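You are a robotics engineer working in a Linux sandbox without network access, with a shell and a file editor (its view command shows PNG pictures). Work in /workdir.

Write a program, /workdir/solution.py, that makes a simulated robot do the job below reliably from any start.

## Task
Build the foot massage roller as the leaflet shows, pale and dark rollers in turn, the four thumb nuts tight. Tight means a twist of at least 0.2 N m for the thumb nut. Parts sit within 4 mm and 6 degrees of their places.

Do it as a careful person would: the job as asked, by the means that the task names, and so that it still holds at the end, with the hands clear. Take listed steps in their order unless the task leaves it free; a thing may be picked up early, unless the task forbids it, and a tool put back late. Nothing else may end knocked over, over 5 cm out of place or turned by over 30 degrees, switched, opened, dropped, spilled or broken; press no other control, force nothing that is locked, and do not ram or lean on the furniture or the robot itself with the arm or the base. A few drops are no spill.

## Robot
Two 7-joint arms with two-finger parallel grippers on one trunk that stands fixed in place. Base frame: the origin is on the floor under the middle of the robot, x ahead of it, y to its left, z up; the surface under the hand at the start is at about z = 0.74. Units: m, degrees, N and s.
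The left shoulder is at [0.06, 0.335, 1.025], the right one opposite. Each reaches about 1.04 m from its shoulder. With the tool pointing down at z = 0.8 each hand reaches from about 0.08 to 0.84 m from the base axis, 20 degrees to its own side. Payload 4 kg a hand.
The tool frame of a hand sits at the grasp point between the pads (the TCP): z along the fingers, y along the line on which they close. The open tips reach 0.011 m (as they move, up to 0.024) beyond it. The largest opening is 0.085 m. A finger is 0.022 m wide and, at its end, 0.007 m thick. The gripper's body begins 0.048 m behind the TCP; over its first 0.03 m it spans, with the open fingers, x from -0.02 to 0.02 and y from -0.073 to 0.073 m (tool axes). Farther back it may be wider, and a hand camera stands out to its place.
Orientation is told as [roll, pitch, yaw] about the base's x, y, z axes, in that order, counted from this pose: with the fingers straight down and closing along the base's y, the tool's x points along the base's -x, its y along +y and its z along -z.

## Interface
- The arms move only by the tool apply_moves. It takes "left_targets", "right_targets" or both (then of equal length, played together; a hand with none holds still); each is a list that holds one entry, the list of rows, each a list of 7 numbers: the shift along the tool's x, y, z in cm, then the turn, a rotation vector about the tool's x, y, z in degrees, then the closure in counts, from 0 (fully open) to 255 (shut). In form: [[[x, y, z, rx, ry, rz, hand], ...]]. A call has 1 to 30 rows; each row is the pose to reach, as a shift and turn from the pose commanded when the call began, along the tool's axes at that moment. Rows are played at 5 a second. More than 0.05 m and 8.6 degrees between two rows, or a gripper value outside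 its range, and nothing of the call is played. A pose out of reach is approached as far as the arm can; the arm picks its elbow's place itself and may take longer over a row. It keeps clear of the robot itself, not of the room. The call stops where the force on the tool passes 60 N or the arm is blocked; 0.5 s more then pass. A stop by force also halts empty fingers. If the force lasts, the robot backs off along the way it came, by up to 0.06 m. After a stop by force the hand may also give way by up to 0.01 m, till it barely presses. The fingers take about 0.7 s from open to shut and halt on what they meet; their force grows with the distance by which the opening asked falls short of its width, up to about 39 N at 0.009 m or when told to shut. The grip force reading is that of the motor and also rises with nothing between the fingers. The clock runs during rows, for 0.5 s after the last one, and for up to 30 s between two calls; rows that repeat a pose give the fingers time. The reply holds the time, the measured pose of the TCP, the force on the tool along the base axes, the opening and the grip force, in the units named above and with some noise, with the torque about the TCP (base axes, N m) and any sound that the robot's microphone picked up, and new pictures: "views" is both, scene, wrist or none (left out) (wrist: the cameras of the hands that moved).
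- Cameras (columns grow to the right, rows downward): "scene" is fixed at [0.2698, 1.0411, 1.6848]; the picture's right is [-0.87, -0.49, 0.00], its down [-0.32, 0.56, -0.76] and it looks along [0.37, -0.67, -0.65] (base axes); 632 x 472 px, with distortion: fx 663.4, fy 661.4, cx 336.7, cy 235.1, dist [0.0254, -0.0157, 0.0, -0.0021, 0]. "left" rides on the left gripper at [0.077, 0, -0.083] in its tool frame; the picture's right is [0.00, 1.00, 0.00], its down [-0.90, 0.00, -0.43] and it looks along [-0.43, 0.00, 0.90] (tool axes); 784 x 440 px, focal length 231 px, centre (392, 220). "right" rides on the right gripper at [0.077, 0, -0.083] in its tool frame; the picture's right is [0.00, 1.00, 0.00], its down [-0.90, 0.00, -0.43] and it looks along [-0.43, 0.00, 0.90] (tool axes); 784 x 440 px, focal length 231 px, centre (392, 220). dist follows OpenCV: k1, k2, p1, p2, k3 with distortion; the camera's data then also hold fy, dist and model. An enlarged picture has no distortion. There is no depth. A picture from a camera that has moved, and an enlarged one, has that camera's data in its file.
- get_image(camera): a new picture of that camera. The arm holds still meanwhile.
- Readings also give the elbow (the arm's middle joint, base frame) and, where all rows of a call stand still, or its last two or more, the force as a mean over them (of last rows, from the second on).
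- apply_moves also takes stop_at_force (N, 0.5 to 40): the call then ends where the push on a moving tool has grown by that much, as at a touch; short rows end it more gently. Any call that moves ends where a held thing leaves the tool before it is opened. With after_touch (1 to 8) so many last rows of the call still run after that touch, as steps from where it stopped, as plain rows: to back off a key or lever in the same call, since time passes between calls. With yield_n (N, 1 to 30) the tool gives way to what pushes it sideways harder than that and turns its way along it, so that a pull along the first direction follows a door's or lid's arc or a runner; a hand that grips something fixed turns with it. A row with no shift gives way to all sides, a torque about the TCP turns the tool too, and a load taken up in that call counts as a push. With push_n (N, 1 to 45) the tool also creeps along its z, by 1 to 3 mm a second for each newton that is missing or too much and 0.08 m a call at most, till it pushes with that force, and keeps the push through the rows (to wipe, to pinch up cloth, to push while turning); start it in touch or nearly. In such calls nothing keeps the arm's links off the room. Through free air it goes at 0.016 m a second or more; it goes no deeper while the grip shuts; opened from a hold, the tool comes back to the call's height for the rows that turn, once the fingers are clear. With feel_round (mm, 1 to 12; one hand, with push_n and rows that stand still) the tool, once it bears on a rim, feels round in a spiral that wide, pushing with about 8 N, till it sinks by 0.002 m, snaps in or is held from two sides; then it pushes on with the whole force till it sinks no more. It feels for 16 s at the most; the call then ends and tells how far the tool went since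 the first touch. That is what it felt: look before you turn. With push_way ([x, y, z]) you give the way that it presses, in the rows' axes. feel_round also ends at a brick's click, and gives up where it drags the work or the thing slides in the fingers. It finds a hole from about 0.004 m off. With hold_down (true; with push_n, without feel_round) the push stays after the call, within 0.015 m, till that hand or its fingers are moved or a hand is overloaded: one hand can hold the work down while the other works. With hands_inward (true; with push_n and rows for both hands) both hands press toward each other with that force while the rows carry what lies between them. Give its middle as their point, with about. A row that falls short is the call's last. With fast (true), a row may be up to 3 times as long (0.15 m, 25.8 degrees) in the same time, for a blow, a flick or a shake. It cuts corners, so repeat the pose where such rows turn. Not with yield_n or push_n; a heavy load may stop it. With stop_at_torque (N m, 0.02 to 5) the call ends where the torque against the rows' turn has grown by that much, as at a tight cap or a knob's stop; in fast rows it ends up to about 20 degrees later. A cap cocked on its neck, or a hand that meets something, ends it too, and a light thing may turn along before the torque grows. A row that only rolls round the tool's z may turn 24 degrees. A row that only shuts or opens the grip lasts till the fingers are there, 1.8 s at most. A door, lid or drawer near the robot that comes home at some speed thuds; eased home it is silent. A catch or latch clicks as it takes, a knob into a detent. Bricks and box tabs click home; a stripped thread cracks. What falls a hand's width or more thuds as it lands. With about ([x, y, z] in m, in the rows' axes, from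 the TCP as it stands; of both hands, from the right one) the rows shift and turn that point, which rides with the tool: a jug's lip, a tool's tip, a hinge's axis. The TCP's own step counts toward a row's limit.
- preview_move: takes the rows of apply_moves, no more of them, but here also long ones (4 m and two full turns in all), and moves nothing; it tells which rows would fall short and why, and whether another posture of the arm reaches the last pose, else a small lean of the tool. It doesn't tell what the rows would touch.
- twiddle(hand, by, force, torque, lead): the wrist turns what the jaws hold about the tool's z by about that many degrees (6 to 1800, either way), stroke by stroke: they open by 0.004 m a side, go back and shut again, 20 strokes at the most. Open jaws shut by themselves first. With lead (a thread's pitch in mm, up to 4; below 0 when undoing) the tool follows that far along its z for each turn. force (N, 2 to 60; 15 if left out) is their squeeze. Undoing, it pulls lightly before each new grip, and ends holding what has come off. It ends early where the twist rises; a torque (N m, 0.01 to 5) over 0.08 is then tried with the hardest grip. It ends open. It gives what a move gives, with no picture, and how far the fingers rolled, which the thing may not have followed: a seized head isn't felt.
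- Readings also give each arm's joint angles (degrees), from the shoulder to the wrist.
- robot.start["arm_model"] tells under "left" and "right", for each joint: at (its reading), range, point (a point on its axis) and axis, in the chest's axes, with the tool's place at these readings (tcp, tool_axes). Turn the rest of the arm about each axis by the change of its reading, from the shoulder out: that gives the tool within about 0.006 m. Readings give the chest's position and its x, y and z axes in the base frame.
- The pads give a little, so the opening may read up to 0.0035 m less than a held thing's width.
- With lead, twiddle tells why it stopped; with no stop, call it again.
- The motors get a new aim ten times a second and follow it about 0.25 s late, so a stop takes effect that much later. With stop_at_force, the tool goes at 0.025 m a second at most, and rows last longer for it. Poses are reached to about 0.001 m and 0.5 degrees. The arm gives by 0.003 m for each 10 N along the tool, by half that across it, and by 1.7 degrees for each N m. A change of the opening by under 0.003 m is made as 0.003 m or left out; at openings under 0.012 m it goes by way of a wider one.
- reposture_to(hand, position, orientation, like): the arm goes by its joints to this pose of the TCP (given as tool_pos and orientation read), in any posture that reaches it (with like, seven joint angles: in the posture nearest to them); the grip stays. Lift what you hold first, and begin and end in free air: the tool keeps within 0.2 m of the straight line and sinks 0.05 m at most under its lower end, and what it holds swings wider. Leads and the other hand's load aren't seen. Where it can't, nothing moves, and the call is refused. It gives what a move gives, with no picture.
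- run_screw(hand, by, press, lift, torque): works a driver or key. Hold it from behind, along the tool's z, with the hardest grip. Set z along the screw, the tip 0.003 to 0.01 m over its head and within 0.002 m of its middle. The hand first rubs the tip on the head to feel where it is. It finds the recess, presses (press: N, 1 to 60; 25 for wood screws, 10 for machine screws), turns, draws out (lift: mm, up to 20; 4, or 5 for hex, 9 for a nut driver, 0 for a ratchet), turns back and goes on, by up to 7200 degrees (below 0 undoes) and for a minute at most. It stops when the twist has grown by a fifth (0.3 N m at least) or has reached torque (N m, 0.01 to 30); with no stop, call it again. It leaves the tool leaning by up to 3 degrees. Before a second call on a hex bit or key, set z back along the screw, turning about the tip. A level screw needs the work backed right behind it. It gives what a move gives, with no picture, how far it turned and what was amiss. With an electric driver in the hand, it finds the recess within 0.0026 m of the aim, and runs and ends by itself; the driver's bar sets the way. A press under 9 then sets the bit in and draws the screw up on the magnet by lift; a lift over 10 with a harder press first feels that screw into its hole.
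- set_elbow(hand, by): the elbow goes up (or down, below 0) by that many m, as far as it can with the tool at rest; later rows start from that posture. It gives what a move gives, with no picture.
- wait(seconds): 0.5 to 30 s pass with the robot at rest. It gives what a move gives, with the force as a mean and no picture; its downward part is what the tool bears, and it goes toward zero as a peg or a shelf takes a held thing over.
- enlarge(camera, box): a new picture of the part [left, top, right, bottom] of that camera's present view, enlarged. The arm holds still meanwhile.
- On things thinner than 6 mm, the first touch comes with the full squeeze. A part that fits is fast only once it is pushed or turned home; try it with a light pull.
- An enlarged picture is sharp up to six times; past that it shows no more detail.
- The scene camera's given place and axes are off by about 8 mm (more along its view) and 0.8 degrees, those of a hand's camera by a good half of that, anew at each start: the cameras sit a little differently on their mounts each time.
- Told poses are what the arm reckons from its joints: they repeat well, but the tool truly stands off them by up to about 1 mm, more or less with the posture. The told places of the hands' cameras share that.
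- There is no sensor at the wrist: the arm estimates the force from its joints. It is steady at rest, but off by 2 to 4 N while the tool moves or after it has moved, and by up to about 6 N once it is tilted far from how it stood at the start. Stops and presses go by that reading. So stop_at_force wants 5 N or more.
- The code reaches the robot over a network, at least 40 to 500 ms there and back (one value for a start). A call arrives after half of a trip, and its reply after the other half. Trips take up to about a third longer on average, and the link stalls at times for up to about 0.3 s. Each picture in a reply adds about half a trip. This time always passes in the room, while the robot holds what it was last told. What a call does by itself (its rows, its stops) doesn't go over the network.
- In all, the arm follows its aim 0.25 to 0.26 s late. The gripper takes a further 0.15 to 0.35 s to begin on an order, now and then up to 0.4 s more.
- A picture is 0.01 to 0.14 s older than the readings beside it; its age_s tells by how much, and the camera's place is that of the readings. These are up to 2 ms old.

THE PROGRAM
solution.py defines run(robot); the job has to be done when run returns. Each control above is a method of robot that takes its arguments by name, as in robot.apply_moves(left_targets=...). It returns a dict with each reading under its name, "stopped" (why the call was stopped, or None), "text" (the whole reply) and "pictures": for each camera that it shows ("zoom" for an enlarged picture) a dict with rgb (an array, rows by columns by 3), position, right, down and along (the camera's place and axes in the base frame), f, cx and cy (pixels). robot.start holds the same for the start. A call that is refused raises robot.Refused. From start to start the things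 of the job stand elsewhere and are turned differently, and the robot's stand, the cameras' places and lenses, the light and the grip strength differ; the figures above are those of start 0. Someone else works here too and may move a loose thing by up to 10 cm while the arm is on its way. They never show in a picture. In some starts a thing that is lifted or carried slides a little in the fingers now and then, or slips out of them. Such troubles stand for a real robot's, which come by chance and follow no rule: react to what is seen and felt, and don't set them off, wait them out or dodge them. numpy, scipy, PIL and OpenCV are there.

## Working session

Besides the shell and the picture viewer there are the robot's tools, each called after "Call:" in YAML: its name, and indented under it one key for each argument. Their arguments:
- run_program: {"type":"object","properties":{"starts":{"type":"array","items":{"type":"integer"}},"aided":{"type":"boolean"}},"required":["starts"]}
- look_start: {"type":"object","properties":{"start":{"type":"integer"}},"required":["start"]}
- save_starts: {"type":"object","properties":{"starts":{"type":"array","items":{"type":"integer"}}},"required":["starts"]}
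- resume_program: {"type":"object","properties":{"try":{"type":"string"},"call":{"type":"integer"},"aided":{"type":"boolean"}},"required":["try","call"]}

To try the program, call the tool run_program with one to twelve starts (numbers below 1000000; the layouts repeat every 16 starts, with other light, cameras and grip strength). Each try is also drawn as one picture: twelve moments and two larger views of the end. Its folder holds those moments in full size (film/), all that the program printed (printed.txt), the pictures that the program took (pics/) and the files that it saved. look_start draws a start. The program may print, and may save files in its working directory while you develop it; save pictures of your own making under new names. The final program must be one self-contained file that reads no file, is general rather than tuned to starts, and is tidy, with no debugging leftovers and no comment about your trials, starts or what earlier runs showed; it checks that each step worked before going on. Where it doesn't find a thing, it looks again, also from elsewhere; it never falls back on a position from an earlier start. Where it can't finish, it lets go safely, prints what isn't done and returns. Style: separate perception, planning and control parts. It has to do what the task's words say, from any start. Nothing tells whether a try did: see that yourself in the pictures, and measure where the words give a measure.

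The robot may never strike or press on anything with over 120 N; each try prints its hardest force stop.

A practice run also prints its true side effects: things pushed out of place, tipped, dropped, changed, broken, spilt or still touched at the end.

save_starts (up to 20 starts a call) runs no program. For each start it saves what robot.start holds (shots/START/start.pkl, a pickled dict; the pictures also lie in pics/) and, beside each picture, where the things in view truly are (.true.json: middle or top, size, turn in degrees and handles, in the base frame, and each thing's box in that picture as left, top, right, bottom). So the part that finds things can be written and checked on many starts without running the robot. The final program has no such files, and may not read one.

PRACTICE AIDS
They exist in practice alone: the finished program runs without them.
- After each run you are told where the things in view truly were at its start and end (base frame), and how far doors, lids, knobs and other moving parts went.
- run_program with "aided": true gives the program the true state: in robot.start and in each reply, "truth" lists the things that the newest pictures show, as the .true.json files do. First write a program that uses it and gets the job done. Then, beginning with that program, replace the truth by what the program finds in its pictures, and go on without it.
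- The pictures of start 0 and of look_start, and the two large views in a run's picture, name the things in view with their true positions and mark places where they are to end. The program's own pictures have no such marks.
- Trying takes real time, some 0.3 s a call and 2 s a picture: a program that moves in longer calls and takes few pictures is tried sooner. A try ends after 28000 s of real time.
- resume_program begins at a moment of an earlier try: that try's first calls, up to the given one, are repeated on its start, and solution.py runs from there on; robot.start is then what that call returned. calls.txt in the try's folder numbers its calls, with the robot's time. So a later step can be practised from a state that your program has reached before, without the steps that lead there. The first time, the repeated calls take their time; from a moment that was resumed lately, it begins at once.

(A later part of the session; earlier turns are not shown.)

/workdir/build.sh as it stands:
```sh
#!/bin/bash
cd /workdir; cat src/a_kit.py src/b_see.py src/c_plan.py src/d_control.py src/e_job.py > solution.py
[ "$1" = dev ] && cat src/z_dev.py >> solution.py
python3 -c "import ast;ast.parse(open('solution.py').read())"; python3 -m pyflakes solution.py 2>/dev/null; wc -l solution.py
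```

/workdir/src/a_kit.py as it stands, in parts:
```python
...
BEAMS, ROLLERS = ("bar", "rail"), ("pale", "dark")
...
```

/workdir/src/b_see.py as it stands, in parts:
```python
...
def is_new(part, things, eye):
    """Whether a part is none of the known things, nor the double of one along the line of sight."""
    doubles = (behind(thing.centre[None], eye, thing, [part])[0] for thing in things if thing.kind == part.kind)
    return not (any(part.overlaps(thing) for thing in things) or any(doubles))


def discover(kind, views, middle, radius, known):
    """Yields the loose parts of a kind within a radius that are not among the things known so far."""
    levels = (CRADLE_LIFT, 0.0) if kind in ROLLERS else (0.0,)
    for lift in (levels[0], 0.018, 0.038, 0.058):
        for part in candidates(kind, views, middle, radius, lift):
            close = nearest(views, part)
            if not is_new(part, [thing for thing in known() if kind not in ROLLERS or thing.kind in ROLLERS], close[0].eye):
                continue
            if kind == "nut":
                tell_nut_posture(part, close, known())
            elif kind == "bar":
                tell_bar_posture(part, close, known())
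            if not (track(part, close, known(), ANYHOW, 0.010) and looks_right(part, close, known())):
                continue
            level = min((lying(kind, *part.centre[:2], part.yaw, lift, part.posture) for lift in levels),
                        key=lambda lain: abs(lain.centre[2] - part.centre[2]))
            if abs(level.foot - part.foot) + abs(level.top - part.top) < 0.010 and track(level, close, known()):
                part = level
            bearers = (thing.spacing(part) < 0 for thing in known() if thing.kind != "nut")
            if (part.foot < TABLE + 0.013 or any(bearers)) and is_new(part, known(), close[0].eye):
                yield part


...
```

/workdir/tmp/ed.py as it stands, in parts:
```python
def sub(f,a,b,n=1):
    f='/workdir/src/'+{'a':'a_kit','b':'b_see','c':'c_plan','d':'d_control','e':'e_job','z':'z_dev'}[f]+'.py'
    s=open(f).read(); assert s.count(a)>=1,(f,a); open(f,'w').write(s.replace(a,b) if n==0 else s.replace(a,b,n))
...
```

```bash
cd /workdir; cat src/d_control.py; cat src/z_dev.py
```

```text
# --------------------------------------------------------------------------------------
# Control
# --------------------------------------------------------------------------------------

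READY_JOINTS = [-9, 30, -17, 80, 8, 71, 85]
OPENINGS = ((0.0, 0.0089, 0.0184, 0.0312, 0.0451, 0.0583, 0.0725, 0.0852), (255, 230, 200, 160, 120, 80, 40, 0))
WIDE, SHUT = 0.085, 0.0
ROW_SHIFT, ROW_TURN, MOST_ROWS = 0.04, 7.0, 24


class Arm:
    """One arm with its gripper, its camera and the part that it holds."""

    def __init__(self, robot, side):
        self.robot, self.side, self.name = robot, side, "left" if side == LEFT else "right"
        self.camera, self.opening, self.strength = Camera(), WIDE, 0.0
        self.held, self.held_width = None, 0.0
        self.read(robot.start)
        self.camera_place = (robot.start["pictures"][self.name]["position"] - self.pose.point) @ self.axes

    def read(self, reply):
        """Takes over a reply's readings. The last joint tells how far round the hand is wound."""
        names = ("tool_pos", "orientation", "joint angles", "finger_gap", "gripper_force")
        point, angles, self.joints, self.gap, squeeze = (reply[f"{self.name}_{name}"] for name in names)
        self.strength = max(self.strength, squeeze)
        self.axes = Rotation.from_euler("xyz", angles, degrees=True).as_matrix() @ FINGERS_DOWN
        self.pose = pose_of(np.array(point), self.axes, self.side * (160 - self.joints[6]))
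        self.reply, self.stopped = reply, reply.get("stopped")

    def rows(self, poses):
        """Rows for poses, told from the present one."""
        closure = int(round(np.interp(self.opening, *OPENINGS)))
        return [[[*map(float, 100 * (pose.point - self.pose.point) @ self.axes),
                  *map(float, Rotation.from_matrix(self.axes.T @ pose.axes).as_rotvec(degrees=True)), closure]
                 for pose in poses]]

    def play(self, poses, look=False, **options):
        """Runs through poses in one call."""
        self.read(self.robot.apply_moves(
            **{f"{self.name}_targets": self.rows(poses)}, views="wrist" if look else "none", **options))
        if self.held and self.gap < self.held_width - 0.004:
            kind, self.held = self.held.kind, None
            raise Setback(f"the {kind} part slipped out", self.pose.point)
        if self.stopped and not options:
            raise Setback(f"the {self.name} arm stopped: {self.stopped}", self.pose.point)

    def way_to(self, pose, shift=ROW_SHIFT):
        turn = np.linalg.norm(pose.angles - self.pose.angles)
        count = int(max(np.linalg.norm(pose.point - self.pose.point) / shift, turn / ROW_TURN)) + 1
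        return [self.pose.towards(pose, (index + 1) / count) for index in range(count)]

    def move(self, pose, look=False, shift=ROW_SHIFT):
        """Goes straight to a pose through free air."""
        while len(way := self.way_to(pose, shift)) > MOST_ROWS:
            self.play(way[:MOST_ROWS])
        self.play(way + way[-1:] * look, look)
        if np.linalg.norm(pose.point - self.pose.point) > 0.01 or abs(wrap(pose.yaw - self.pose.yaw)) > 5:
            raise Setback(f"the {self.name} arm fell short", pose.point)

    def rise(self):
        """Comes up to the height of travel, and out of a posture in which the wrist has flipped over."""
        if abs(self.joints[4]) > 90 or self.joints[5] < -5:
            self.get_ready()
        elif self.pose.point[2] < TRAVEL - 0.003:
            self.move(self.pose.at_height(TRAVEL))

    def travel(self, pose, look=False):
        """Goes to a pose at or above the height of travel, rising first."""
        self.rise()
        self.move(pose, look)

    def look_from(self, pose):
        self.travel(pose, look=True)
        return self.view()

    def descend(self, pose, force, look=False):
        """Goes slowly to a pose, and tells whether it met something before."""
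        for _ in range(3):
            height = self.pose.point[2]
            self.play(self.way_to(pose, 0.004)[-30:], look, stop_at_force=force)
            if not self.stopped or self.pose.point[2] > height - 0.001:
                break
        return bool(self.stopped)

    def settle(self, pose, look=False):
        """Takes out what is left between the hand and a pose close by."""
        for _ in range(3):
            if np.linalg.norm((pose.point - self.pose.point)[:2]) < 0.00035 and abs(pose.yaw - self.pose.yaw) < 0.15:
                break
            self.play([self.pose.towards(pose, 0.7)])
        if look:
            self.play([self.pose], look)

    def press_down(self, feel, look=False):
        """Presses the held part straight down; with feel, it also feels round until the part sinks."""
        options = {"feel_round": 3} if feel else {}
        self.play([self.pose] * (2 if feel else 20), look, push_n=6, push_way=[*map(float, -UP @ self.axes)], **options)

    def set_fingers(self, opening, look=False):
        self.opening = opening
        self.play([self.pose] * 3, look)

    def let_go(self, spare):
        self.held = None
        self.set_fingers(self.held_width + spare)

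    def run_down(self, by, torque, pitch):
        """Turns a nut on by strokes, as far as one call takes it or until it bears the torque."""
        self.held = None
        self.read(self.robot.twiddle(hand=self.name, by=by, force=15, torque=torque, lead=pitch))
        self.opening = max(self.gap, 0.038)

    def wring(self):
        """Turns a nut on with the hardest grip, and tells whether it stood so fast that its knurls parted the fingers.

        That takes more twist than counts as tight, and is told more surely than the torque.
        """
        self.set_fingers(SHUT)
        if abs(self.gap - 2 * HALF["nut"][0]) > 0.003:
            raise Setback("the fingers have lost the nut", self.pose.point)
        gaps = []
        for _ in range(12):
            self.play([replace(self.pose, yaw=self.pose.yaw - 5)] * 2)
            gaps.append(self.gap)
        self.set_fingers(0.038)
        return (gaps - np.minimum.accumulate(gaps)).max() > 0.0003

    def get_ready(self):
        """Brings the arm into the posture that all moves start from."""
        home = home_pose(self.side)
        self.play(self.way_to(self.pose.at_height(max(self.pose.point[2], home.point[2]))))
        with suppress(self.robot.Refused):
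            self.read(self.robot.reposture_to(hand=self.name, position=[0.5, 0.38 * self.side, home.point[2]],
                                              orientation=[0, 0, 90 * self.side], like=READY_JOINTS))
        self.move(home)

    def go_home(self):
        home = home_pose(self.side)
        if np.linalg.norm(home.point - self.pose.point) > 0.02:
            self.travel(home)

    def withdraw(self):
        """Goes high up and aside, with the work in view."""
        self.travel(survey_poses(self.side, 0)[0])

    def view(self):
        """The picture that came with the last move."""
        gripper = [block @ self.axes.T + self.pose.point for block in gripper_blocks(self.gap)]
        eye = self.pose.point + self.axes @ self.camera_place
        return View(self.camera, self.reply["pictures"][self.name], eye, gripper)

    @property
    def load(self):
        """The held part as it lies in the room."""
        centre = self.pose.point + self.axes @ self.held.centre
        return replace(self.held, centre=centre, axes=self.axes @ self.held.axes)

    @load.setter
    def load(self, part):
        self.held = replace(part, centre=(part.centre - self.pose.point) @ self.axes, axes=self.axes.T @ part.axes)

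    def pose_to_put(self, target, yaw, lift=0.0):
        """The pose with about that yaw in which the held part lies on a target, or so high above it."""
        if target.kind == "nut":
            pitch = round(self.pose.pitch / 5) * 5 if target.posture == self.held.posture else NUT_TIPPING
            pose = Pose(target.centre, yaw, pitch)
        else:
            yaw += wrap(target.yaw - yaw, 180)
            pose = pose_of(target.centre, spin(yaw + 180 * (self.held.axes[0, 0] > 0)) @ self.held.axes.T, yaw)
        return pose.shifted(lift * UP - pose.axes @ self.held.centre)


def move_together(arms, ways, **options):
    """Plays a list of poses with each arm, side by side."""
    targets = {f"{arm.name}_targets": arm.rows(way) for arm, way in zip(arms, ways)}
    reply = arms[0].robot.apply_moves(**targets, views="none", **options)
    for arm in arms:
        arm.read(reply)
    if reply["stopped"]:
        raise Setback(f"the arms stopped: {reply['stopped']}")


# ---- development logging (not part of the final program)
import pickle, time, traceback, sys
np.set_printoptions(precision=1, suppress=True, linewidth=170)
NAME={'roller base':'base','notched bar':'bar','top rail':'rail','ribbed roller':'pale','studded roller':'dark','thumb nut':'nut'}
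LOG=[]; REC=[]; NOW={'clock':0,'truth':[], 'n':0}
def dlog(*a):
    LOG.append(f"#{NOW['n']} t{NOW['clock']:.0f} "+' '.join(str(x) for x in a))
def pack(r):
    r=dict(r); r['pictures']={k:{**p,'rgb':cv2.imencode('.png',p['rgb'])[1]} for k,p in (r.get('pictures') or {}).items()}; return r
class Spy:
    def __init__(s,robot): s.r=robot; s.start=robot.start; s.Refused=robot.Refused; s.live=type(robot).__name__!='Fake'; REC.append(('start',{},pack(robot.start)))
    def __getattr__(s,name):
        def call(**k):
            try: r=getattr(s.r,name)(**k)
            except s.Refused as e: REC.append((name,k,str(e))); dlog('REFUSED',name,e); raise
            NOW['n']+=1; NOW['clock']=r.get('clock',NOW['clock'])
            if r.get('pictures') and 'truth' in r: NOW['truth']=r['truth']
            if s.live: REC.append((name,k,pack(r)))
            o={a:b for a,b in k.items() if 'targets' not in a and a not in('views','push_way')}
            if (o and name!='reposture_to') or r.get('stopped'):
                h='left' if ('left_targets' in k or k.get('hand')=='left') else 'right'
                extra=[l for l in r['text'].split('\n') if any(w in l for w in('rolled','strokes','sound','felt','since the first'))]
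                dlog('   ',name[:7],o,'z',r[h+'_tool_pos'][2],'F',r[h+'_wrist_force'],'gap',r[h+'_finger_gap'],(r.get('stopped') or '')[:60],*extra)
            return r
        return call
def true_of(p):
    T=[t for t in NOW['truth'] if NAME.get(t['name'])==p.kind]
    if not T: return ''
    t=min(T,key=lambda t:np.linalg.norm(t['centre']-p.centre)); d=(p.centre-t['centre'])*1000
    if p.kind=='base': d[2]=0
    return f"err{d} dyaw {0 if p.kind=='nut' else wrap(p.yaw-t['yaw']+(90 if p.kind in ROLLERS else 0),180):.1f} truetilt {t['tilt']}"
_track=track
def track(part,views,others,doubt=LYING,search=0.006):
    was=replace(part); ok=_track(part,views,others,doubt,search); who=sys._getframe(1).f_code.co_name
    if who in('confirm','follow_base'): who=sys._getframe(2).f_code.co_name
    oth=[o for o in others if o is not part]; q=part
    if not ok: q=replace(part); fit([q],views,oth,doubt,search)
    if ok or who!='discover': dlog(' ',who,part.kind,'ok' if ok else 'FAIL',(q.centre*1000),f'tilt {q.tilt:.1f} sup {support(q,views,oth):.2f} moved',was.to_local(q.centre)*1000,f'px {picture_shift(was,q,views[0]):.1f}',true_of(q))
    return ok
def _wrap(cls,name,after=None):
    f=getattr(cls,name)
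    def g(self,*a,**k):
        if not after: dlog(name,*[getattr(x,'name',None) or (f'{x.kind}{x.centre*1000} {x.yaw:.0f}' if isinstance(x,Part) else x if isinstance(x,(Grasp,Setback)) else '') for x in a])
        r=f(self,*a,**k)
        if after: dlog('  ',name,after(self,r,*a))
        return r
    setattr(cls,name,g)
for n in ('fill','pick','put_down','tip_bar','recover','draw_base','survey'): _wrap(Job,n)
_wrap(Arm,'settle',lambda s,r,p,*a:f'{(s.pose.point-p.point)*1000} {s.pose.yaw-p.yaw:.2f}')
_wrap(Job,'set_nut',lambda s,r,arm,t,y:f'held {arm.held.centre*1000} foot {arm.load.foot:.4f}')
_wring=Arm.wring
def wring(s):
    n=len(REC); r=_wring(s); dlog('   wring',r,' '.join(f"{x[2][s.name+'_finger_gap']*1000:.1f}" for x in REC[n:]),'T',f"{np.mean([x[2][s.name+'_torque'][2] for x in REC[n+1:-1]] or [0]):.2f}",'grip',max([x[2][s.name+'_gripper_force'] for x in REC[n:]],default=0)); return r
Arm.wring=wring
_tell=tell_nut_posture
def tell_nut_posture(nut,views,others):
    was=nut.posture; _tell(nut,views,others)
    if was or nut.posture: dlog('   posture',was,'->',nut.posture,nut.centre*1000,f'{nut.yaw:.0f}',true_of(nut))
_tellb=tell_bar_posture
def tell_bar_posture(bar,views,others):
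    was=bar.posture; _tellb(bar,views,others)
    if was or bar.posture: dlog('   bar posture',was,'->',bar.posture,bar.centre*1000,f'{bar.yaw:.0f}',true_of(bar))
_run=run
def run(robot):
    t=time.process_time()
    try: _run(Spy(robot))
    except BaseException: traceback.print_exc(file=sys.stdout)
    print(f"clock {NOW['clock']:.0f} calls {NOW['n']} cpu {time.process_time()-t:.0f}")
    if type(robot).__name__!='Fake':
        open('log.txt','w').write('\n'.join(LOG)+'\n'); pickle.dump(REC,open('rec.pkl','wb'))
```

```bash
cd /workdir; cat src/e_job.py
```

```text
# --------------------------------------------------------------------------------------
# The job
# --------------------------------------------------------------------------------------

IN_HAND = np.array([0.001, 0.0005, 0.005, 1e-5, 0.05, 0.005])
ATTEMPTS = 7
NUT_TORQUE, NUT_PITCH, NUT_SINK = 0.35, 1.0, 0.0033
FIRM_GRIP = 30.0


class Job:
    """Fills the base's seats in the leaflet's order, checking each and mending what goes wrong."""

    def __init__(self, robot):
        self.robot, self.scene, self.calibrated = robot, Scene(), False
        self.arms = {side: Arm(robot, side) for side in (LEFT, RIGHT)}

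    def arm(self, side):
        """The arm of that side, with the other one out of its way."""
        self.arms[-side].go_home()
        return self.arms[side]

    def still_to_do(self):
        return [seat for seat in SEATS if seat not in self.scene.filled]

    # Finding the parts

    def sweep(self, number):
        views = []
        for side in self.arms:
            arm = self.arm(side)
            arm.opening = WIDE
            seen = [arm.look_from(pose) for pose in survey_poses(side, number)]
            if arm.camera.table is None:
                arm.camera.table = table_colour(seen)
            views += seen
        return views

    def calibrate(self, views):
        """Finds the base, and from views of it the error of both cameras."""
        scene = self.scene
        for guess in candidates("base", views, scene.MIDDLE, scene.EXTENT)[:1]:
            for side in (RIGHT, LEFT):
                arm = self.arm(side)
                own = [view for view in views if view.camera is arm.camera]
                own += [arm.look_from(pose) for pose in calibration_poses(side, guess)]
                fit([guess], own, search=0.016, calibrate=True)
                arm.camera.margin = 0.002
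                fit([guess], own, search=0.004, calibrate=True)
                if support(guess, own) < 0.6:
                    arm.camera.error = np.zeros(6)
                    return False
            return True
        return False

    def survey(self):
        """Looks for all parts, sweeping the table from up to three lines of sight."""
        scene, all_views = self.scene, []
        for number in range(3):
            views = self.sweep(number)
            self.calibrated = self.calibrated or self.calibrate(views)
            if not self.calibrated:
                continue
            scene.find_base(views, scene.MIDDLE, scene.EXTENT)
            scene.review(views, [] if all_views else list(scene.loose))
            scene.take_stock(views, scene.MIDDLE, scene.EXTENT)
            all_views += views
            if scene.base and not scene.missing():
                break
        if not scene.base:
            raise Setback("the base is not to be found")
        scene.map_ground(all_views)

    def look_around(self, place):
        """Checks the parts near a place, and looks for the missing ones there."""
        scene, radius = self.scene, np.array([0.2, 0.2])
        arm = self.arm(LEFT if place[1] > 0 else RIGHT)
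        arm.opening = WIDE
        views = [arm.look_from(pose) for pose in search_poses(arm.side, place)]
        if scene.base.distance(place) < 0.08:
            scene.find_base(views, scene.base.centre[:2], radius)
        scene.review(views, [part for part in scene.loose if part.distance(place) < 0.12])
        scene.take_stock(views, place[:2], radius)

    def recover(self, setback):
        """Empties the hands and brings what is known of the table up to date."""
        for arm in self.arms.values():
            self.empty_hand(arm)
        if setback.place is not None:
            self.look_around(setback.place)
        if setback.place is None or self.scene.missing():
            self.survey()

    def empty_hand(self, arm):
        if arm.held:
            arm.rise()
            self.put_down(arm, arm.side)
        elif arm.opening == SHUT:
            arm.set_fingers(arm.gap + 0.010)
        arm.rise()

    # Taking and moving loose parts

    def confirm(self, arm, part, search=0.006):
        """Makes sure from the arm's last picture that a part lies where it was, and refines its place."""
        view, others = arm.view(), self.scene.things()
        if in_sight(part, view, others) and not track(part, [view], others, search=search):
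            raise Setback(f"the {part.kind} part is not where it was", part.centre)
        if part.kind == "nut" and part.foot < TABLE + 0.005 and in_sight(part, view, others):
            before = replace(part)
            tell_nut_posture(part, [view], others)
            if part.posture != before.posture or (not part.round and part.axes[:, 0] @ before.axes[:, 0] < 0.7):
                raise Setback("the nut lies otherwise than it seemed", part.centre)

    def pick(self, part, grasp):
        """Comes down on a part in stages, looking at each, and grips it."""
        arm = self.arm(grasp.side)
        arm.opening = grasp.opening(part)
        arm.travel(grasp.pose(part).at_height(max(TRAVEL, part.top + 0.05)), look=True)
        self.confirm(arm, part)
        arm.move(grasp.pose(part).shifted((2 * part.half[2] + 0.006) * UP), look=True, shift=0.02)
        self.confirm(arm, part)
        if arm.descend(grasp.pose(part), 12, look=True):
            raise Setback(f"the fingers met something at the {part.kind} part", part.centre)
        self.confirm(arm, part, 0.003)
        arm.settle(grasp.pose(part))
        arm.set_fingers(SHUT, look=True)
        if abs(arm.gap - grasp.width(part)) > 0.003:
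            raise Setback(f"the fingers did not shut on the {part.kind} part", part.centre)
        forward = ahead(arm.pose.yaw)
        if part.round:
            part.axes = spin(arm.pose.yaw + 180)
        elif part.posture != ON_SIDE and part.axes[:, 0] @ forward < 0:
            part.axes = part.axes @ spin(180)
        track(part, [arm.view()], self.scene.things(), search=0.002)
        self.scene.loose.remove(part)
        arm.load, arm.held_width = part, grasp.width(part)

    def check_load(self, arm):
        """Sees from the arm's last picture how the held part has slid."""
        load, view = arm.load, arm.view()
        if track(load, [view], (), IN_HAND, 0.005) and picture_shift(arm.load, load, view) > 1.5:
            arm.load = load

    def carry(self, arm, target, yaw, foot):
        """Lifts the held part, and brings it over a target with its foot at some height or more."""
        end = arm.pose_to_put(target, yaw, foot - target.foot)
        height = max(end.point[2], self.scene.carrying_height(arm.pose, end, arm.held))
        arm.move(arm.pose.at_height(max(height, arm.pose.point[2])), shift=0.02)
        arm.move(end.at_height(height), look=True)

    def place_to_lay(self, arm, taker, kept_free):
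        """The nearest free spot, and the yaw, for an arm to lay its load where the taker, or else itself, gets it."""
        for side in dict.fromkeys((taker, arm.side)):
            for spot, grasp in self.scene.free_spots(arm.load, side, kept_free, arm.side):
                if spot.kind == "nut" and spot.posture != UPRIGHT:
                    facing = arm.side * (arm.load.yaw + 180 - arm.pose.yaw)
                    yaws = [90 if LEAST_YAW < (90 + facing) % 360 < MOST_YAW else 230]
                else:
                    yaws = [grasp.yaw * side, 90, 180] if spot.round else [180]
                for yaw in yaws:
                    pose = arm.pose_to_put(spot, arm.side * yaw)
                    if pose.within_reach(arm.side) and clearance(pose, arm.gap + 0.010, self.scene.obstacles()) > 0.001:
                        return spot, arm.side * yaw
        raise Setback("there is no free place on the table")

    def put_down(self, arm, taker, kept_free=(), tipped=False):
        """Lays the held part on the table; a nut may be tipped towards upright by a quarter as well."""
        spot, yaw = self.place_to_lay(arm, taker, kept_free)
        self.carry(arm, spot, yaw, TABLE)
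        self.check_load(arm)
        spot = lying(spot.kind, *spot.centre[:2], arm.load.yaw, posture=spot.posture - tipped)
        if tipped:
            arm.move(arm.pose_to_put(spot, yaw, 0.015))
        arm.descend(arm.pose_to_put(spot, yaw, -0.001), 9)
        arm.let_go(0.010)
        self.scene.loose.append(spot)

    def tip_bar(self, arm):
        """Stands the held bar on one edge on the base's board, and lets it sink onto its next face."""
        base = self.scene.base
        spot = bar_tipping_spot(base, arm.held.posture)
        yaw = arm.side * 180 + (-90 if arm.held.axes[0, 0] > 0 else 90)
        self.carry(arm, spot, yaw, STUD_TIP + 0.01)
        pose = bar_tipping_pose(arm.pose_to_put(spot, yaw), spot)
        arm.move(pose.shifted(0.015 * UP), shift=0.01)
        arm.descend(pose.shifted(-0.001 * UP), 9)
        arm.let_go(0.004)
        arm.move(pose.shifted(0.002 * UP - 0.03 * spot.axes[:, 1]), shift=0.004)
        self.scene.loose.append(bar_tipping_spot(base, spot.posture - 1, spot.half[1] + spot.half[2]))
        arm.rise()
        self.look_around(spot.centre)

    def relocate(self, part, side, kept_free=()):
        """Moves a part to a free place where a hand can take it, or one step nearer to lying upright."""
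        tumbled = part.posture != UPRIGHT
        for proper, mover in product((True, False), (side, -side)):
            if grasp := grasp_for(part, mover, self.scene.obstacles(), proper):
                self.pick(part, grasp)
                if proper and tumbled and part.kind == "bar":
                    return self.tip_bar(self.arms[mover])
                return self.put_down(self.arms[mover], mover if tumbled else side, kept_free, proper and tumbled)
        raise Setback(f"the {part.kind} part cannot be taken where it lies")

    def fetch(self, seat):
        """Takes a part for a seat: the nearest that lies well, else one that is moved first."""
        scene = self.scene
        goal = seat.part_on(scene.base).centre
        for _ in range(6):
            parts = sorted((part for part in scene.loose if part.kind == seat.kind),
                           key=lambda part: np.linalg.norm(part.centre - goal) - 10 * (part.foot > TABLE + 0.012))
            if not parts:
                break
            for part in parts:
                level = part.posture == UPRIGHT and (part.tilt < 4 or part.kind != "nut")
                if level and (grasp := grasp_for(part, seat.side, scene.obstacles(), True)):
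                    return self.pick(part, grasp)
            self.relocate(parts[0], seat.side)
        raise Setback(f"no {seat.kind} part is at hand")

    # Bringing the base within reach

    def draw_base(self, goal):
        """Pinches the two near studs above what is built on them, and slides the base to a goal."""
        base, arms = self.scene.base, list(self.arms.values())
        floor = max(thing.top for thing in self.scene.built() if thing.kind != "nut")
        for height in (TRAVEL, STUD_TIP + 0.036):
            for arm in arms:
                arm.opening = 0.04
                arm.move(drawing_pose(base, arm.side, floor).at_height(height), look=True)
                self.confirm(arm, base)
        for arm in arms:
            if arm.descend(drawing_pose(base, arm.side, floor), 12):
                raise Setback("the fingers met something at a stud", base.centre)
        for arm in arms:
            arm.opening = SHUT
        move_together(arms, [[arm.pose] * 5 for arm in arms])
        if any(arm.gap < 0.003 for arm in arms):
            raise Setback("the fingers did not shut on the studs", base.centre)
        path = base_path(base, goal, 20)
        move_together(arms, [[drawing_pose(step, arm.side, floor) for step in path] for arm in arms])
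        self.scene.base = goal
        for arm in arms:
            arm.opening = arm.gap + 0.016
        move_together(arms, [[arm.pose] * 3 for arm in arms])
        for arm in arms:
            arm.move(arm.pose.at_height(TRAVEL + 0.02), look=True)
        self.confirm(arms[-1], goal)

    def bring_base_near(self):
        scene = self.scene
        if seats_within_reach(scene.base, self.still_to_do(), SPARE_REACH):
            return
        goal = scene.base_goal()
        while nut := scene.nut_in_the_way(goal):
            self.relocate(nut, LEFT if nut.centre[1] > goal.centre[1] else RIGHT, base_path(scene.base, goal))
        for arm in self.arms.values():
            arm.go_home()
        self.draw_base(goal)

    # Filling the seats

    def seated(self, seat, views):
        """The part that the views show in a seat, if it sits well there; else None."""
        part = seat.part_on(self.scene.base)
        others = [thing for thing in self.scene.things() if thing.kind != part.kind or not thing.overlaps(part)]
        return part if track(part, views, others, SEATED, 0.004) and seat.has_seated(part, self.scene.base) else None

    def inspect(self, arm, seat):
        """Views over a seat with the empty hand, from which the base's place is refined."""
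        base, outward = self.scene.base, np.sign([seat.x, seat.y, 1.0])
        if seat.kind in BEAMS:
            shifts = np.array([[-0.12, 0.02, 0.0], [-0.08, -0.09, 0.0], [0.0, 0.02, -0.01]]) * [1, outward[1], 1]
        elif seat.kind in ROLLERS:
            shifts = [[0.0, -0.11, 0.02], [0.0, 0.0, 0.0]]
        else:
            shifts = [[0.09 * outward[0], -0.03, 0.0], [0.0, 0.0, -0.01]]
        pose = seat.hand_pose(base).at_height(TRAVEL + 0.01)
        arm.opening = 0.06
        views = [arm.look_from(pose.shifted(base.axes @ shift)) for shift in shifts]
        if not self.scene.follow_base(views, [seat]):
            raise Setback("the base is not where it was", base.centre)
        return views

    def aim(self, arm, seat):
        """Where a seat's part has to go, as the arm that will set it sees it."""
        scene = self.scene
        views = self.inspect(arm, seat)
        target = seat.part_on(scene.base)
        if seat.kind in ROLLERS:
            bars = [self.seated(bar, views) for bar in SEATS if bar.kind == "bar"]
            if all(bars):
                middle = (bars[0].centre + bars[1].centre) / 2
                target.centre = target.centre + (middle - scene.base.centre) * [1, 1, 0]
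        return target

    def base_stays(self, arm):
        """Makes sure from the arm's last picture that the base has not moved since it was aimed at."""
        base = replace(self.scene.base)
        others = self.scene.things()[1:] + [arm.load]
        view = arm.view()
        if in_sight(base, view, others) and not (track(base, [view], others, RESTING, 0.003)
                                                 and np.linalg.norm(base.centre - self.scene.base.centre) < 0.002):
            raise Setback("the base has moved", base.centre)

    def press_home(self, arm, target, margins):
        """Presses the held part into its seat, then feels for it, once for each margin by which it is too high."""
        for attempt, margin in enumerate(margins):
            if arm.load.centre[2] > target.centre[2] + margin:
                arm.press_down(feel=attempt > 0)
        if arm.load.centre[2] > target.centre[2] + 0.012:
            raise Setback(f"the {target.kind} part does not go down into its seat", target.centre)

    def set_beam(self, arm, target, yaw):
        """Threads a bar or rail onto two studs and takes it down to its seat."""
        self.carry(arm, target, yaw, STUD_TIP + 0.02)
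        self.base_stays(arm)
        self.check_load(arm)
        over = STUD_TIP + 0.005 - target.foot
        arm.move(arm.pose_to_put(target, yaw, over), look=True, shift=0.01)
        self.check_load(arm)
        arm.settle(arm.pose_to_put(target, yaw, over))
        arm.descend(arm.pose_to_put(target, yaw, -0.003), 9)
        self.press_home(arm, target, (0.002, 0.004, 0.004, 0.006, 0.006))
        arm.let_go(0.008)

    def set_roller(self, arm, target, yaw):
        """Lowers a roller between the bars until its axle lies in the notches."""
        self.carry(arm, target, yaw, STUD_TIP + 0.01)
        self.base_stays(arm)
        self.check_load(arm)
        arm.move(arm.pose_to_put(target, yaw, 0.026), shift=0.01)
        arm.settle(arm.pose_to_put(target, yaw, 0.026))
        arm.descend(arm.pose_to_put(target, yaw, -0.003), 7)
        self.press_home(arm, target, (0.008, 0.008, 0.008))
        arm.let_go(0.010)

    def set_nut(self, arm, target, yaw):
        """Puts a nut on its stud's tip, so that it sinks onto the thread."""
        for place in self.scene.way_inboard(arm.load, arm.side):
            if arm.pose_to_put(place, arm.pose.yaw).within_reach(arm.side):
                self.carry(arm, place, arm.pose.yaw, TABLE)
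        self.carry(arm, target, yaw, STUD_TIP + 0.025)
        self.base_stays(arm)
        self.check_load(arm)
        if arm.load.tilt > 4 or arm.held.centre[2] > 0.0235 or np.hypot(*arm.held.centre[:2]) > 0.0015:
            raise Setback("the nut has slid in the fingers", target.centre)
        on_tip = STUD_TIP - target.foot
        arm.move(arm.pose_to_put(target, yaw, on_tip + 0.004), shift=0.01)
        arm.settle(arm.pose_to_put(target, yaw, on_tip + 0.004))
        arm.descend(arm.pose_to_put(target, yaw, on_tip - NUT_SINK - 0.003), 6, look=True)
        self.check_load(arm)
        if arm.load.foot > STUD_TIP - 0.002:
            arm.press_down(feel=True, look=True)
            self.check_load(arm)
        if arm.load.foot > STUD_TIP - 0.002:
            raise Setback("the nut does not find its stud", target.centre)

    def bring(self, arm, seat):
        """Fetches a part and sets it into a seat. A nut is left in the fingers."""
        target = self.aim(arm, seat)
        self.fetch(seat)
        set_part = self.set_beam if seat.kind in BEAMS else self.set_roller if seat.kind in ROLLERS else self.set_nut
        set_part(arm, target, seat.hand_yaw(self.scene.base))
        self.scene.loose.append(target)
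        return target

    def tighten(self, arm, seat):
        """Runs a nut down its stud until it stands fast in several hard turns on end; a weak grip takes more."""
        if not arm.held:
            self.inspect(arm, seat)
        pose = seat.hand_pose(self.scene.base).shifted(0.0015 * UP)
        if not arm.held:
            arm.opening = 0.04
            arm.move(pose.at_height(TRAVEL - 0.01))
            if arm.descend(pose, 12):
                raise Setback("the fingers met something at the nut", pose.point)
        for _ in range(7):
            arm.run_down(1080, NUT_TORQUE, NUT_PITCH)
            for _ in range(2 if arm.strength > FIRM_GRIP else 6):
                arm.move(replace(pose, point=arm.pose.point).at_height(pose.point[2]))
                if not arm.wring():
                    break
            else:
                return
        raise Setback(f"the {seat.name} does not come tight", pose.point)

    def fill(self, seat):
        """Brings a part unless the seat has taken one already, twists a nut tight, and checks the outcome."""
        scene, arm = self.scene, self.arm(seat.side)
        part = scene.part_in(seat)
        seen_seated = part and seat.has_seated(part, scene.base)
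        part = part or self.bring(arm, seat)
        if seat.kind == "nut":
            self.tighten(arm, seat)
        if not seen_seated and not self.seated(seat, self.inspect(arm, seat)):
            raise Setback(f"the {seat.name} does not sit in its place", part.centre)
        scene.loose.remove(part)
        scene.filled.append(seat)

    def build(self):
        for arm in self.arms.values():
            arm.get_ready()
        self.survey()
        setback, failures = None, 0
        while self.still_to_do() and failures < ATTEMPTS:
            try:
                if setback:
                    self.recover(setback)
                self.bring_base_near()
                self.fill(self.still_to_do()[0])
                setback, failures = None, 0
            except (Setback, self.robot.Refused) as trouble:
                setback, failures = trouble if isinstance(trouble, Setback) else Setback(trouble), failures + 1
                print(f"{self.still_to_do()[0].name}: {trouble}")

    def retire(self):
        for arm in self.arms.values():
            for step in (self.empty_hand, Arm.withdraw):
                with suppress(Setback, self.robot.Refused):
                    step(arm)


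def run(robot):
    job = Job(robot)
    try:
        job.build()
    except (Setback, robot.Refused) as trouble:
        print(f"Stopped: {trouble}")
    job.retire()
    left_over = [seat.name for seat in job.still_to_do()]
    print(f"Not done: {', '.join(left_over)}." if left_over else "The foot massage roller is built.")
```

```bash
cd /workdir/tmp; cat ed.py; python3 - <<'E'
from ed import *
sub('b','''            if not is_new(part, [thing for thing in known() if kind not in ROLLERS or thing.kind in ROLLERS], close[0].eye):
                continue
''','''            rivals = [thing for thing in known() if kind not in ROLLERS or thing.kind in ROLLERS]
            if not is_new(part, rivals, close[0].eye):
                continue
''')
E
cd ..; ./build.sh; cp -r src src_bak_ctx7; cat tmp/st.py tmp/t51.py tmp/grab.py tmp/force_drop.py; ls tmp/stock | wc -l; nproc
```

```text
def sub(f,a,b,n=1):
    f='/workdir/src/'+{'a':'a_kit','b':'b_see','c':'c_plan','d':'d_control','e':'e_job','z':'z_dev'}[f]+'.py'
    s=open(f).read(); assert s.count(a)>=1,(f,a); open(f,'w').write(s.replace(a,b) if n==0 else s.replace(a,b,n))
def cut(f,a,b,new):
    f='/workdir/src/'+{'a':'a_kit','b':'b_see','c':'c_plan','d':'d_control','e':'e_job','z':'z_dev'}[f]+'.py'
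    s=open(f).read(); i=s.index(a); j=s.index(b,i+1) if b else len(s); open(f,'w').write(s[:i]+new+s[j:])
1682 solution.py
import sys,pickle,cv2,glob,numpy as np
exec(''.join(open(f'/workdir/src/{f}.py').read() for f in ('a_kit','b_see','c_plan')))
np.set_printoptions(precision=1,suppress=True,linewidth=170)
NAME={'roller base':'base','notched bar':'bar','top rail':'rail','ribbed roller':'pale','studded roller':'dark','thumb nut':'nut'}
def load(f):
    d=pickle.load(open(f,'rb')); s=Scene(); s.base=Part(**d['base']); s.filled=[x for x in SEATS if x.name in d['filled']]
    s.loose=[Part(**p) for p in d['loose']]; s.cradles=[Part(**p) for p in d['cradles']]; s.room=d['room']; V=[]
    for cam,pic,eye,gr in d['views']:
        c=Camera(); vars(c).update(cam); V.append(View(c,dict(pic,rgb=cv2.imdecode(pic['rgb'],1)),eye,gr))
    T={}
    for t in d['truth']:
        k=NAME.get(t['name'])
        if k in s.missing() and not any(p.kind==k and np.linalg.norm(p.centre-t['centre'])<0.008 for p in s.things()): T[k,tuple(np.round(np.array(t['centre'])/0.01))]=t
    return s,V,d['middle'],d['radius'],[(k[0],t) for k,t in T.items()]
def show(parts,views,others=(),out='/workdir/tmp/a.png',k=3,half=(90,60)):
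    ims=[]
    for v in views:
        im=cv2.resize(np.clip(v.rgb,0,255).astype(np.uint8),None,fx=k,fy=k,interpolation=cv2.INTER_CUBIC)
        for p in parts:
            P,_,_=outline(p,v,others)
            for u in (v.project(P)+0.5)*k-0.5: cv2.circle(im,tuple(np.rint(u).astype(int).tolist()),1,(255,0,0),-1)
        u=np.clip(v.project(parts[0].centre),half,np.array([784,440])-half).astype(int)*k
        ims.append(im[u[1]-half[1]*k:u[1]+half[1]*k,u[0]-half[0]*k:u[0]+half[0]*k,::-1])
    cv2.imwrite(out,np.hstack(ims))
from st import *
import time
for f in sorted(glob.glob('stock/'+sys.argv[1]+'*')):
    s,V,m,r,T=load(f); n=len(s.loose); t0=time.time(); miss=s.missing(); s.take_stock(V,m,r); out=[]
    for p in s.loose[n:]:
        c=[t for k,t in T if k==p.kind]; t=min(c,key=lambda t:np.linalg.norm(t['centre']-p.centre)) if c else None
        out.append(f"{p.kind}{p.centre*1000} yaw {p.yaw:.0f} tilt {p.tilt:.0f} sup {support(p,nearest(V,p),s.things()):.2f} err{(p.centre-t['centre'])*1000 if t else '???'}")
    print(f[6:-4],miss,f'{time.time()-t0:.0f}s',*out,'| LEFT' if s.missing() else '',[(k,t['centre']) for k,t in T if k in s.missing()] or '')
"""grab.py run... : replays a run with its own program and stores each take_stock call (scene, views, truth) in tmp/stock/"""
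import sys,io,contextlib,os,copy; sys.path.insert(0,'/workdir')
from replay import *
os.makedirs('/workdir/tmp/stock',exist_ok=True)
for run in sys.argv[1:]:
    G={'__name__':'sol'}; exec(open(f'/workdir/runs/{run}/solution.py').read(),G)
    f0=G['Scene'].take_stock; v0=G['View'].__init__; truths={}
    def init(s,camera,picture,eye,gripper):
        v0(s,camera,picture,eye,gripper); s.raw=(dict(picture,rgb=cv2.imencode('.png',picture['rgb'])[1]),eye,gripper); s.truth=G['NOW']['truth']
    G['View'].__init__=init
    def g(s,views,middle,radius):
        if s.room is not None and s.missing():
            P=lambda p:copy.deepcopy(dict(vars(p)))
            pickle.dump(dict(base=P(s.base),filled=[x.name for x in s.filled],loose=[P(p) for p in s.loose],cradles=[P(p) for p in s.cradles],room=s.room,middle=middle,radius=radius,
                views=[(copy.deepcopy(vars(v.camera)),*v.raw) for v in views],truth=[t for v in views for t in v.truth]),open(f'/workdir/tmp/stock/{run}_{G["NOW"]["n"]}.pkl','wb'))
        f0(s,views,middle,radius)
    G['Scene'].take_stock=g
    with contextlib.redirect_stdout(io.StringIO()): G['run'](Fake('/workdir/runs/'+run))

_carry=Job.carry; _dropped=set(); _rng=[]
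def carry(self,arm,target,yaw,foot):
    seat=self.still_to_do()[0]
    if sys._getframe(1).f_code.co_name.startswith('set_') and foot>0.8 and seat.name not in _dropped and seat.kind in DROP:
        _dropped.add(seat.name)
        if not _rng: _rng.append(np.random.default_rng(int(abs(self.arms[LEFT].camera.error[0])*1e6)))
        end=arm.pose_to_put(target,yaw,foot-target.foot); height=max(end.point[2],self.scene.carrying_height(arm.pose,end,arm.held))
        arm.move(arm.pose.at_height(max(height,arm.pose.point[2])),shift=0.02)
        way=arm.way_to(end.at_height(height)); back=_rng[0].uniform(*DROP[seat.kind]); k=int(np.clip(len(way)-back/0.04,1,len(way)))
        arm.play(way[:k]); held=arm.held; arm.held=None; arm.opening=arm.gap+0.012
        arm.play(way[k:]+way[-1:]*2); arm.set_fingers(SHUT); dlog('DROPPED',seat.name,k,len(way)); arm.held=held; arm.play([arm.pose])
        return
    _carry(self,arm,target,yaw,foot)
Job.carry=carry
34
2
```

```bash
cd /workdir/tmp; ls stock; time python3 t51.py 04
```

```text
042_start203_225.pkl
042_start203_234.pkl
042_start203_244.pkl
042_start203_254.pkl
042_start203_284.pkl
042_start203_294.pkl
042_start203_395.pkl
042_start203_49.pkl
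043_start202_142.pkl
043_start202_180.pkl
043_start202_191.pkl
043_start202_230.pkl
043_start202_264.pkl
043_start204_162.pkl
043_start204_203.pkl
043_start204_243.pkl
043_start204_261.pkl
043_start204_301.pkl
043_start204_341.pkl
043_start204_48.pkl
043_start207_156.pkl
043_start207_201.pkl
043_start207_268.pkl
043_start207_338.pkl
043_start208_161.pkl
043_start208_85.pkl
043_start209_112.pkl
043_start209_182.pkl
043_start209_222.pkl
043_start209_263.pkl
043_start209_36.pkl
043_start211_149.pkl
043_start211_205.pkl
043_start211_249.pkl
042_start203_225 ['pale'] 2s pale[660.4 -29.  788.2] yaw -25 tilt 19 sup 0.66 err[-0.6 -0.   1.2]  
042_start203_234 ['pale'] 3s pale[659.8 -31.2 773.2] yaw -26 tilt 0 sup 0.49 err[ -1.2  -2.2 -13.8]  
042_start203_244 ['pale'] 9s pale[660.9 -28.7 788.9] yaw -24 tilt 17 sup 0.64 err[-0.1  0.3  1.9]  
042_start203_254 ['pale'] 12s | LEFT [('pale', [0.661, -0.029, 0.787])]
042_start203_284 ['pale'] 3s pale[659.8 -31.1 773.8] yaw -27 tilt 0 sup 0.50 err[ -1.2  -2.1 -13.2]  
042_start203_294 ['pale'] 10s pale[660.1 -28.6 790.7] yaw -24 tilt 12 sup 0.51 err[-0.9  0.4  3.7]  
042_start203_395 ['rail'] 1s rail[743.4 379.1 746. ] yaw -2 tilt 0 sup 0.82 err[-0.6  0.1  0. ]  
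042_start203_49 ['nut'] 1s nut[572.5 -61.1 747. ] yaw 0 tilt 0 sup 0.97 err[-0.5  0.9 -0. ]  
043_start202_142 ['pale'] 2s pale[663.   70.9 780.9] yaw 37 tilt 11 sup 0.73 err[ 1.   0.9 -0.1]  
043_start202_180 ['pale'] 2s pale[665.1 -54.8 786. ] yaw -2 tilt 8 sup 0.41 err[-14.9   2.2  -4. ]  
043_start202_191 ['pale'] 1s pale[681.9 -56.1 787.9] yaw 1 tilt 19 sup 0.60 err[ 1.9  0.9 -2.1]  
043_start202_230 ['pale'] 1s pale[ 720.5 -164.4  762. ] yaw -11 tilt 0 sup 0.67 err[0.5 1.6 2. ]  
043_start202_264 ['dark'] 1s dark[682.2 -22.7 807.6] yaw -19 tilt 1 sup 0.52 err[-3.8 10.3 16.6]  
043_start204_162 ['pale'] 3s pale[660.4 135.  792.2] yaw -14 tilt 2 sup 0.65 err[-0.6  0.   0.2]  
043_start204_203 ['pale'] 3s pale[656.9   8.7 790.8] yaw -3 tilt 4 sup 0.63 err[-1.1  0.7 -1.2]  
043_start204_243 ['pale'] 2s pale[658.  -70.  779.2] yaw -1 tilt 3 sup 0.58 err[-1.   0.  -2.8]  
043_start204_261 ['dark'] 1s dark[659.  -18.8 782.5] yaw 0 tilt 0 sup 0.67 err[0.  1.2 0.5]  
043_start204_301 ['dark'] 1s dark[658.4 -13.2 793.8] yaw -2 tilt 2 sup 0.71 err[ 0.4 -0.2  1.8]  
043_start204_341 ['rail'] 4s | LEFT [('rail', [0.709, 0.027, 0.807])]
043_start204_48 ['nut'] 1s nut[602.1 -92.8 747. ] yaw -0 tilt 0 sup 0.96 err[ 0.1  0.2 -0. ]  
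043_start207_156 ['pale'] 2s pale[644.  151.9 780. ] yaw 1 tilt 3 sup 0.60 err[-7.   0.9 -2. ]  
043_start207_201 ['pale'] 2s pale[634.3 -41.9 801.3] yaw 11 tilt 2 sup 0.58 err[-9.7  0.1  4.3]  
043_start207_268 ['pale', 'nut'] 1s pale[ 646.8 -150.2  767.7] yaw 22 tilt 6 sup 0.69 err[-0.2  0.8  1.7] | LEFT [('nut', [0.691, -0.139, 0.747])]
043_start207_338 ['dark', 'nut'] 1s dark[651.9  12.8 772.5] yaw -4 tilt 4 sup 0.54 err[ -4.1  -3.2 -25.5] | LEFT [('nut', [0.69, -0.139, 0.747])]
043_start208_161 ['pale'] 2s pale[690.4 148.9 795.5] yaw 10 tilt 1 sup 0.44 err[40.4  6.9  3.5]  
043_start208_85 ['bar'] 1s bar[715.8 224.7 755. ] yaw -3 tilt 0 sup 0.95 err[0.8 0.7 0. ]  
043_start209_112 ['bar'] 1s bar[729.5 262.4 755. ] yaw 0 tilt 0 sup 0.99 err[0.5 0.4 0. ]  
043_start209_182 ['pale'] 3s pale[649.8  89.6 791.5] yaw 13 tilt 1 sup 0.51 err[-0.2  0.6 -0.5]  
043_start209_222 ['pale'] 3s pale[651.8  71.  792.5] yaw -1 tilt 1 sup 0.59 err[-0.2 -0.   0.5]  
043_start209_263 ['pale'] 1s pale[663.2 -99.3 754. ] yaw -0 tilt 0 sup 0.88 err[-0.8 -1.3 -1. ]  
043_start209_36 ['nut'] 1s nut[548.6  26.5 747. ] yaw 0 tilt 0 sup 0.99 err[ 0.6 -0.5 -0. ]  
043_start211_149 ['pale'] 3s | LEFT [('pale', [0.649, 0.16, 0.782])]
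043_start211_205 ['pale'] 2s pale[644.7 159.4 778.1] yaw 1 tilt 0 sup 0.56 err[-7.3  0.4 -3.9]  
043_start211_249 ['pale'] 1s pale[ 673.8 -109.1  754. ] yaw -0 tilt 0 sup 0.69 err[-0.2 -0.1 -1. ]  
real	1m25.111s
user	1m28.152s
sys	0m1.855s
```

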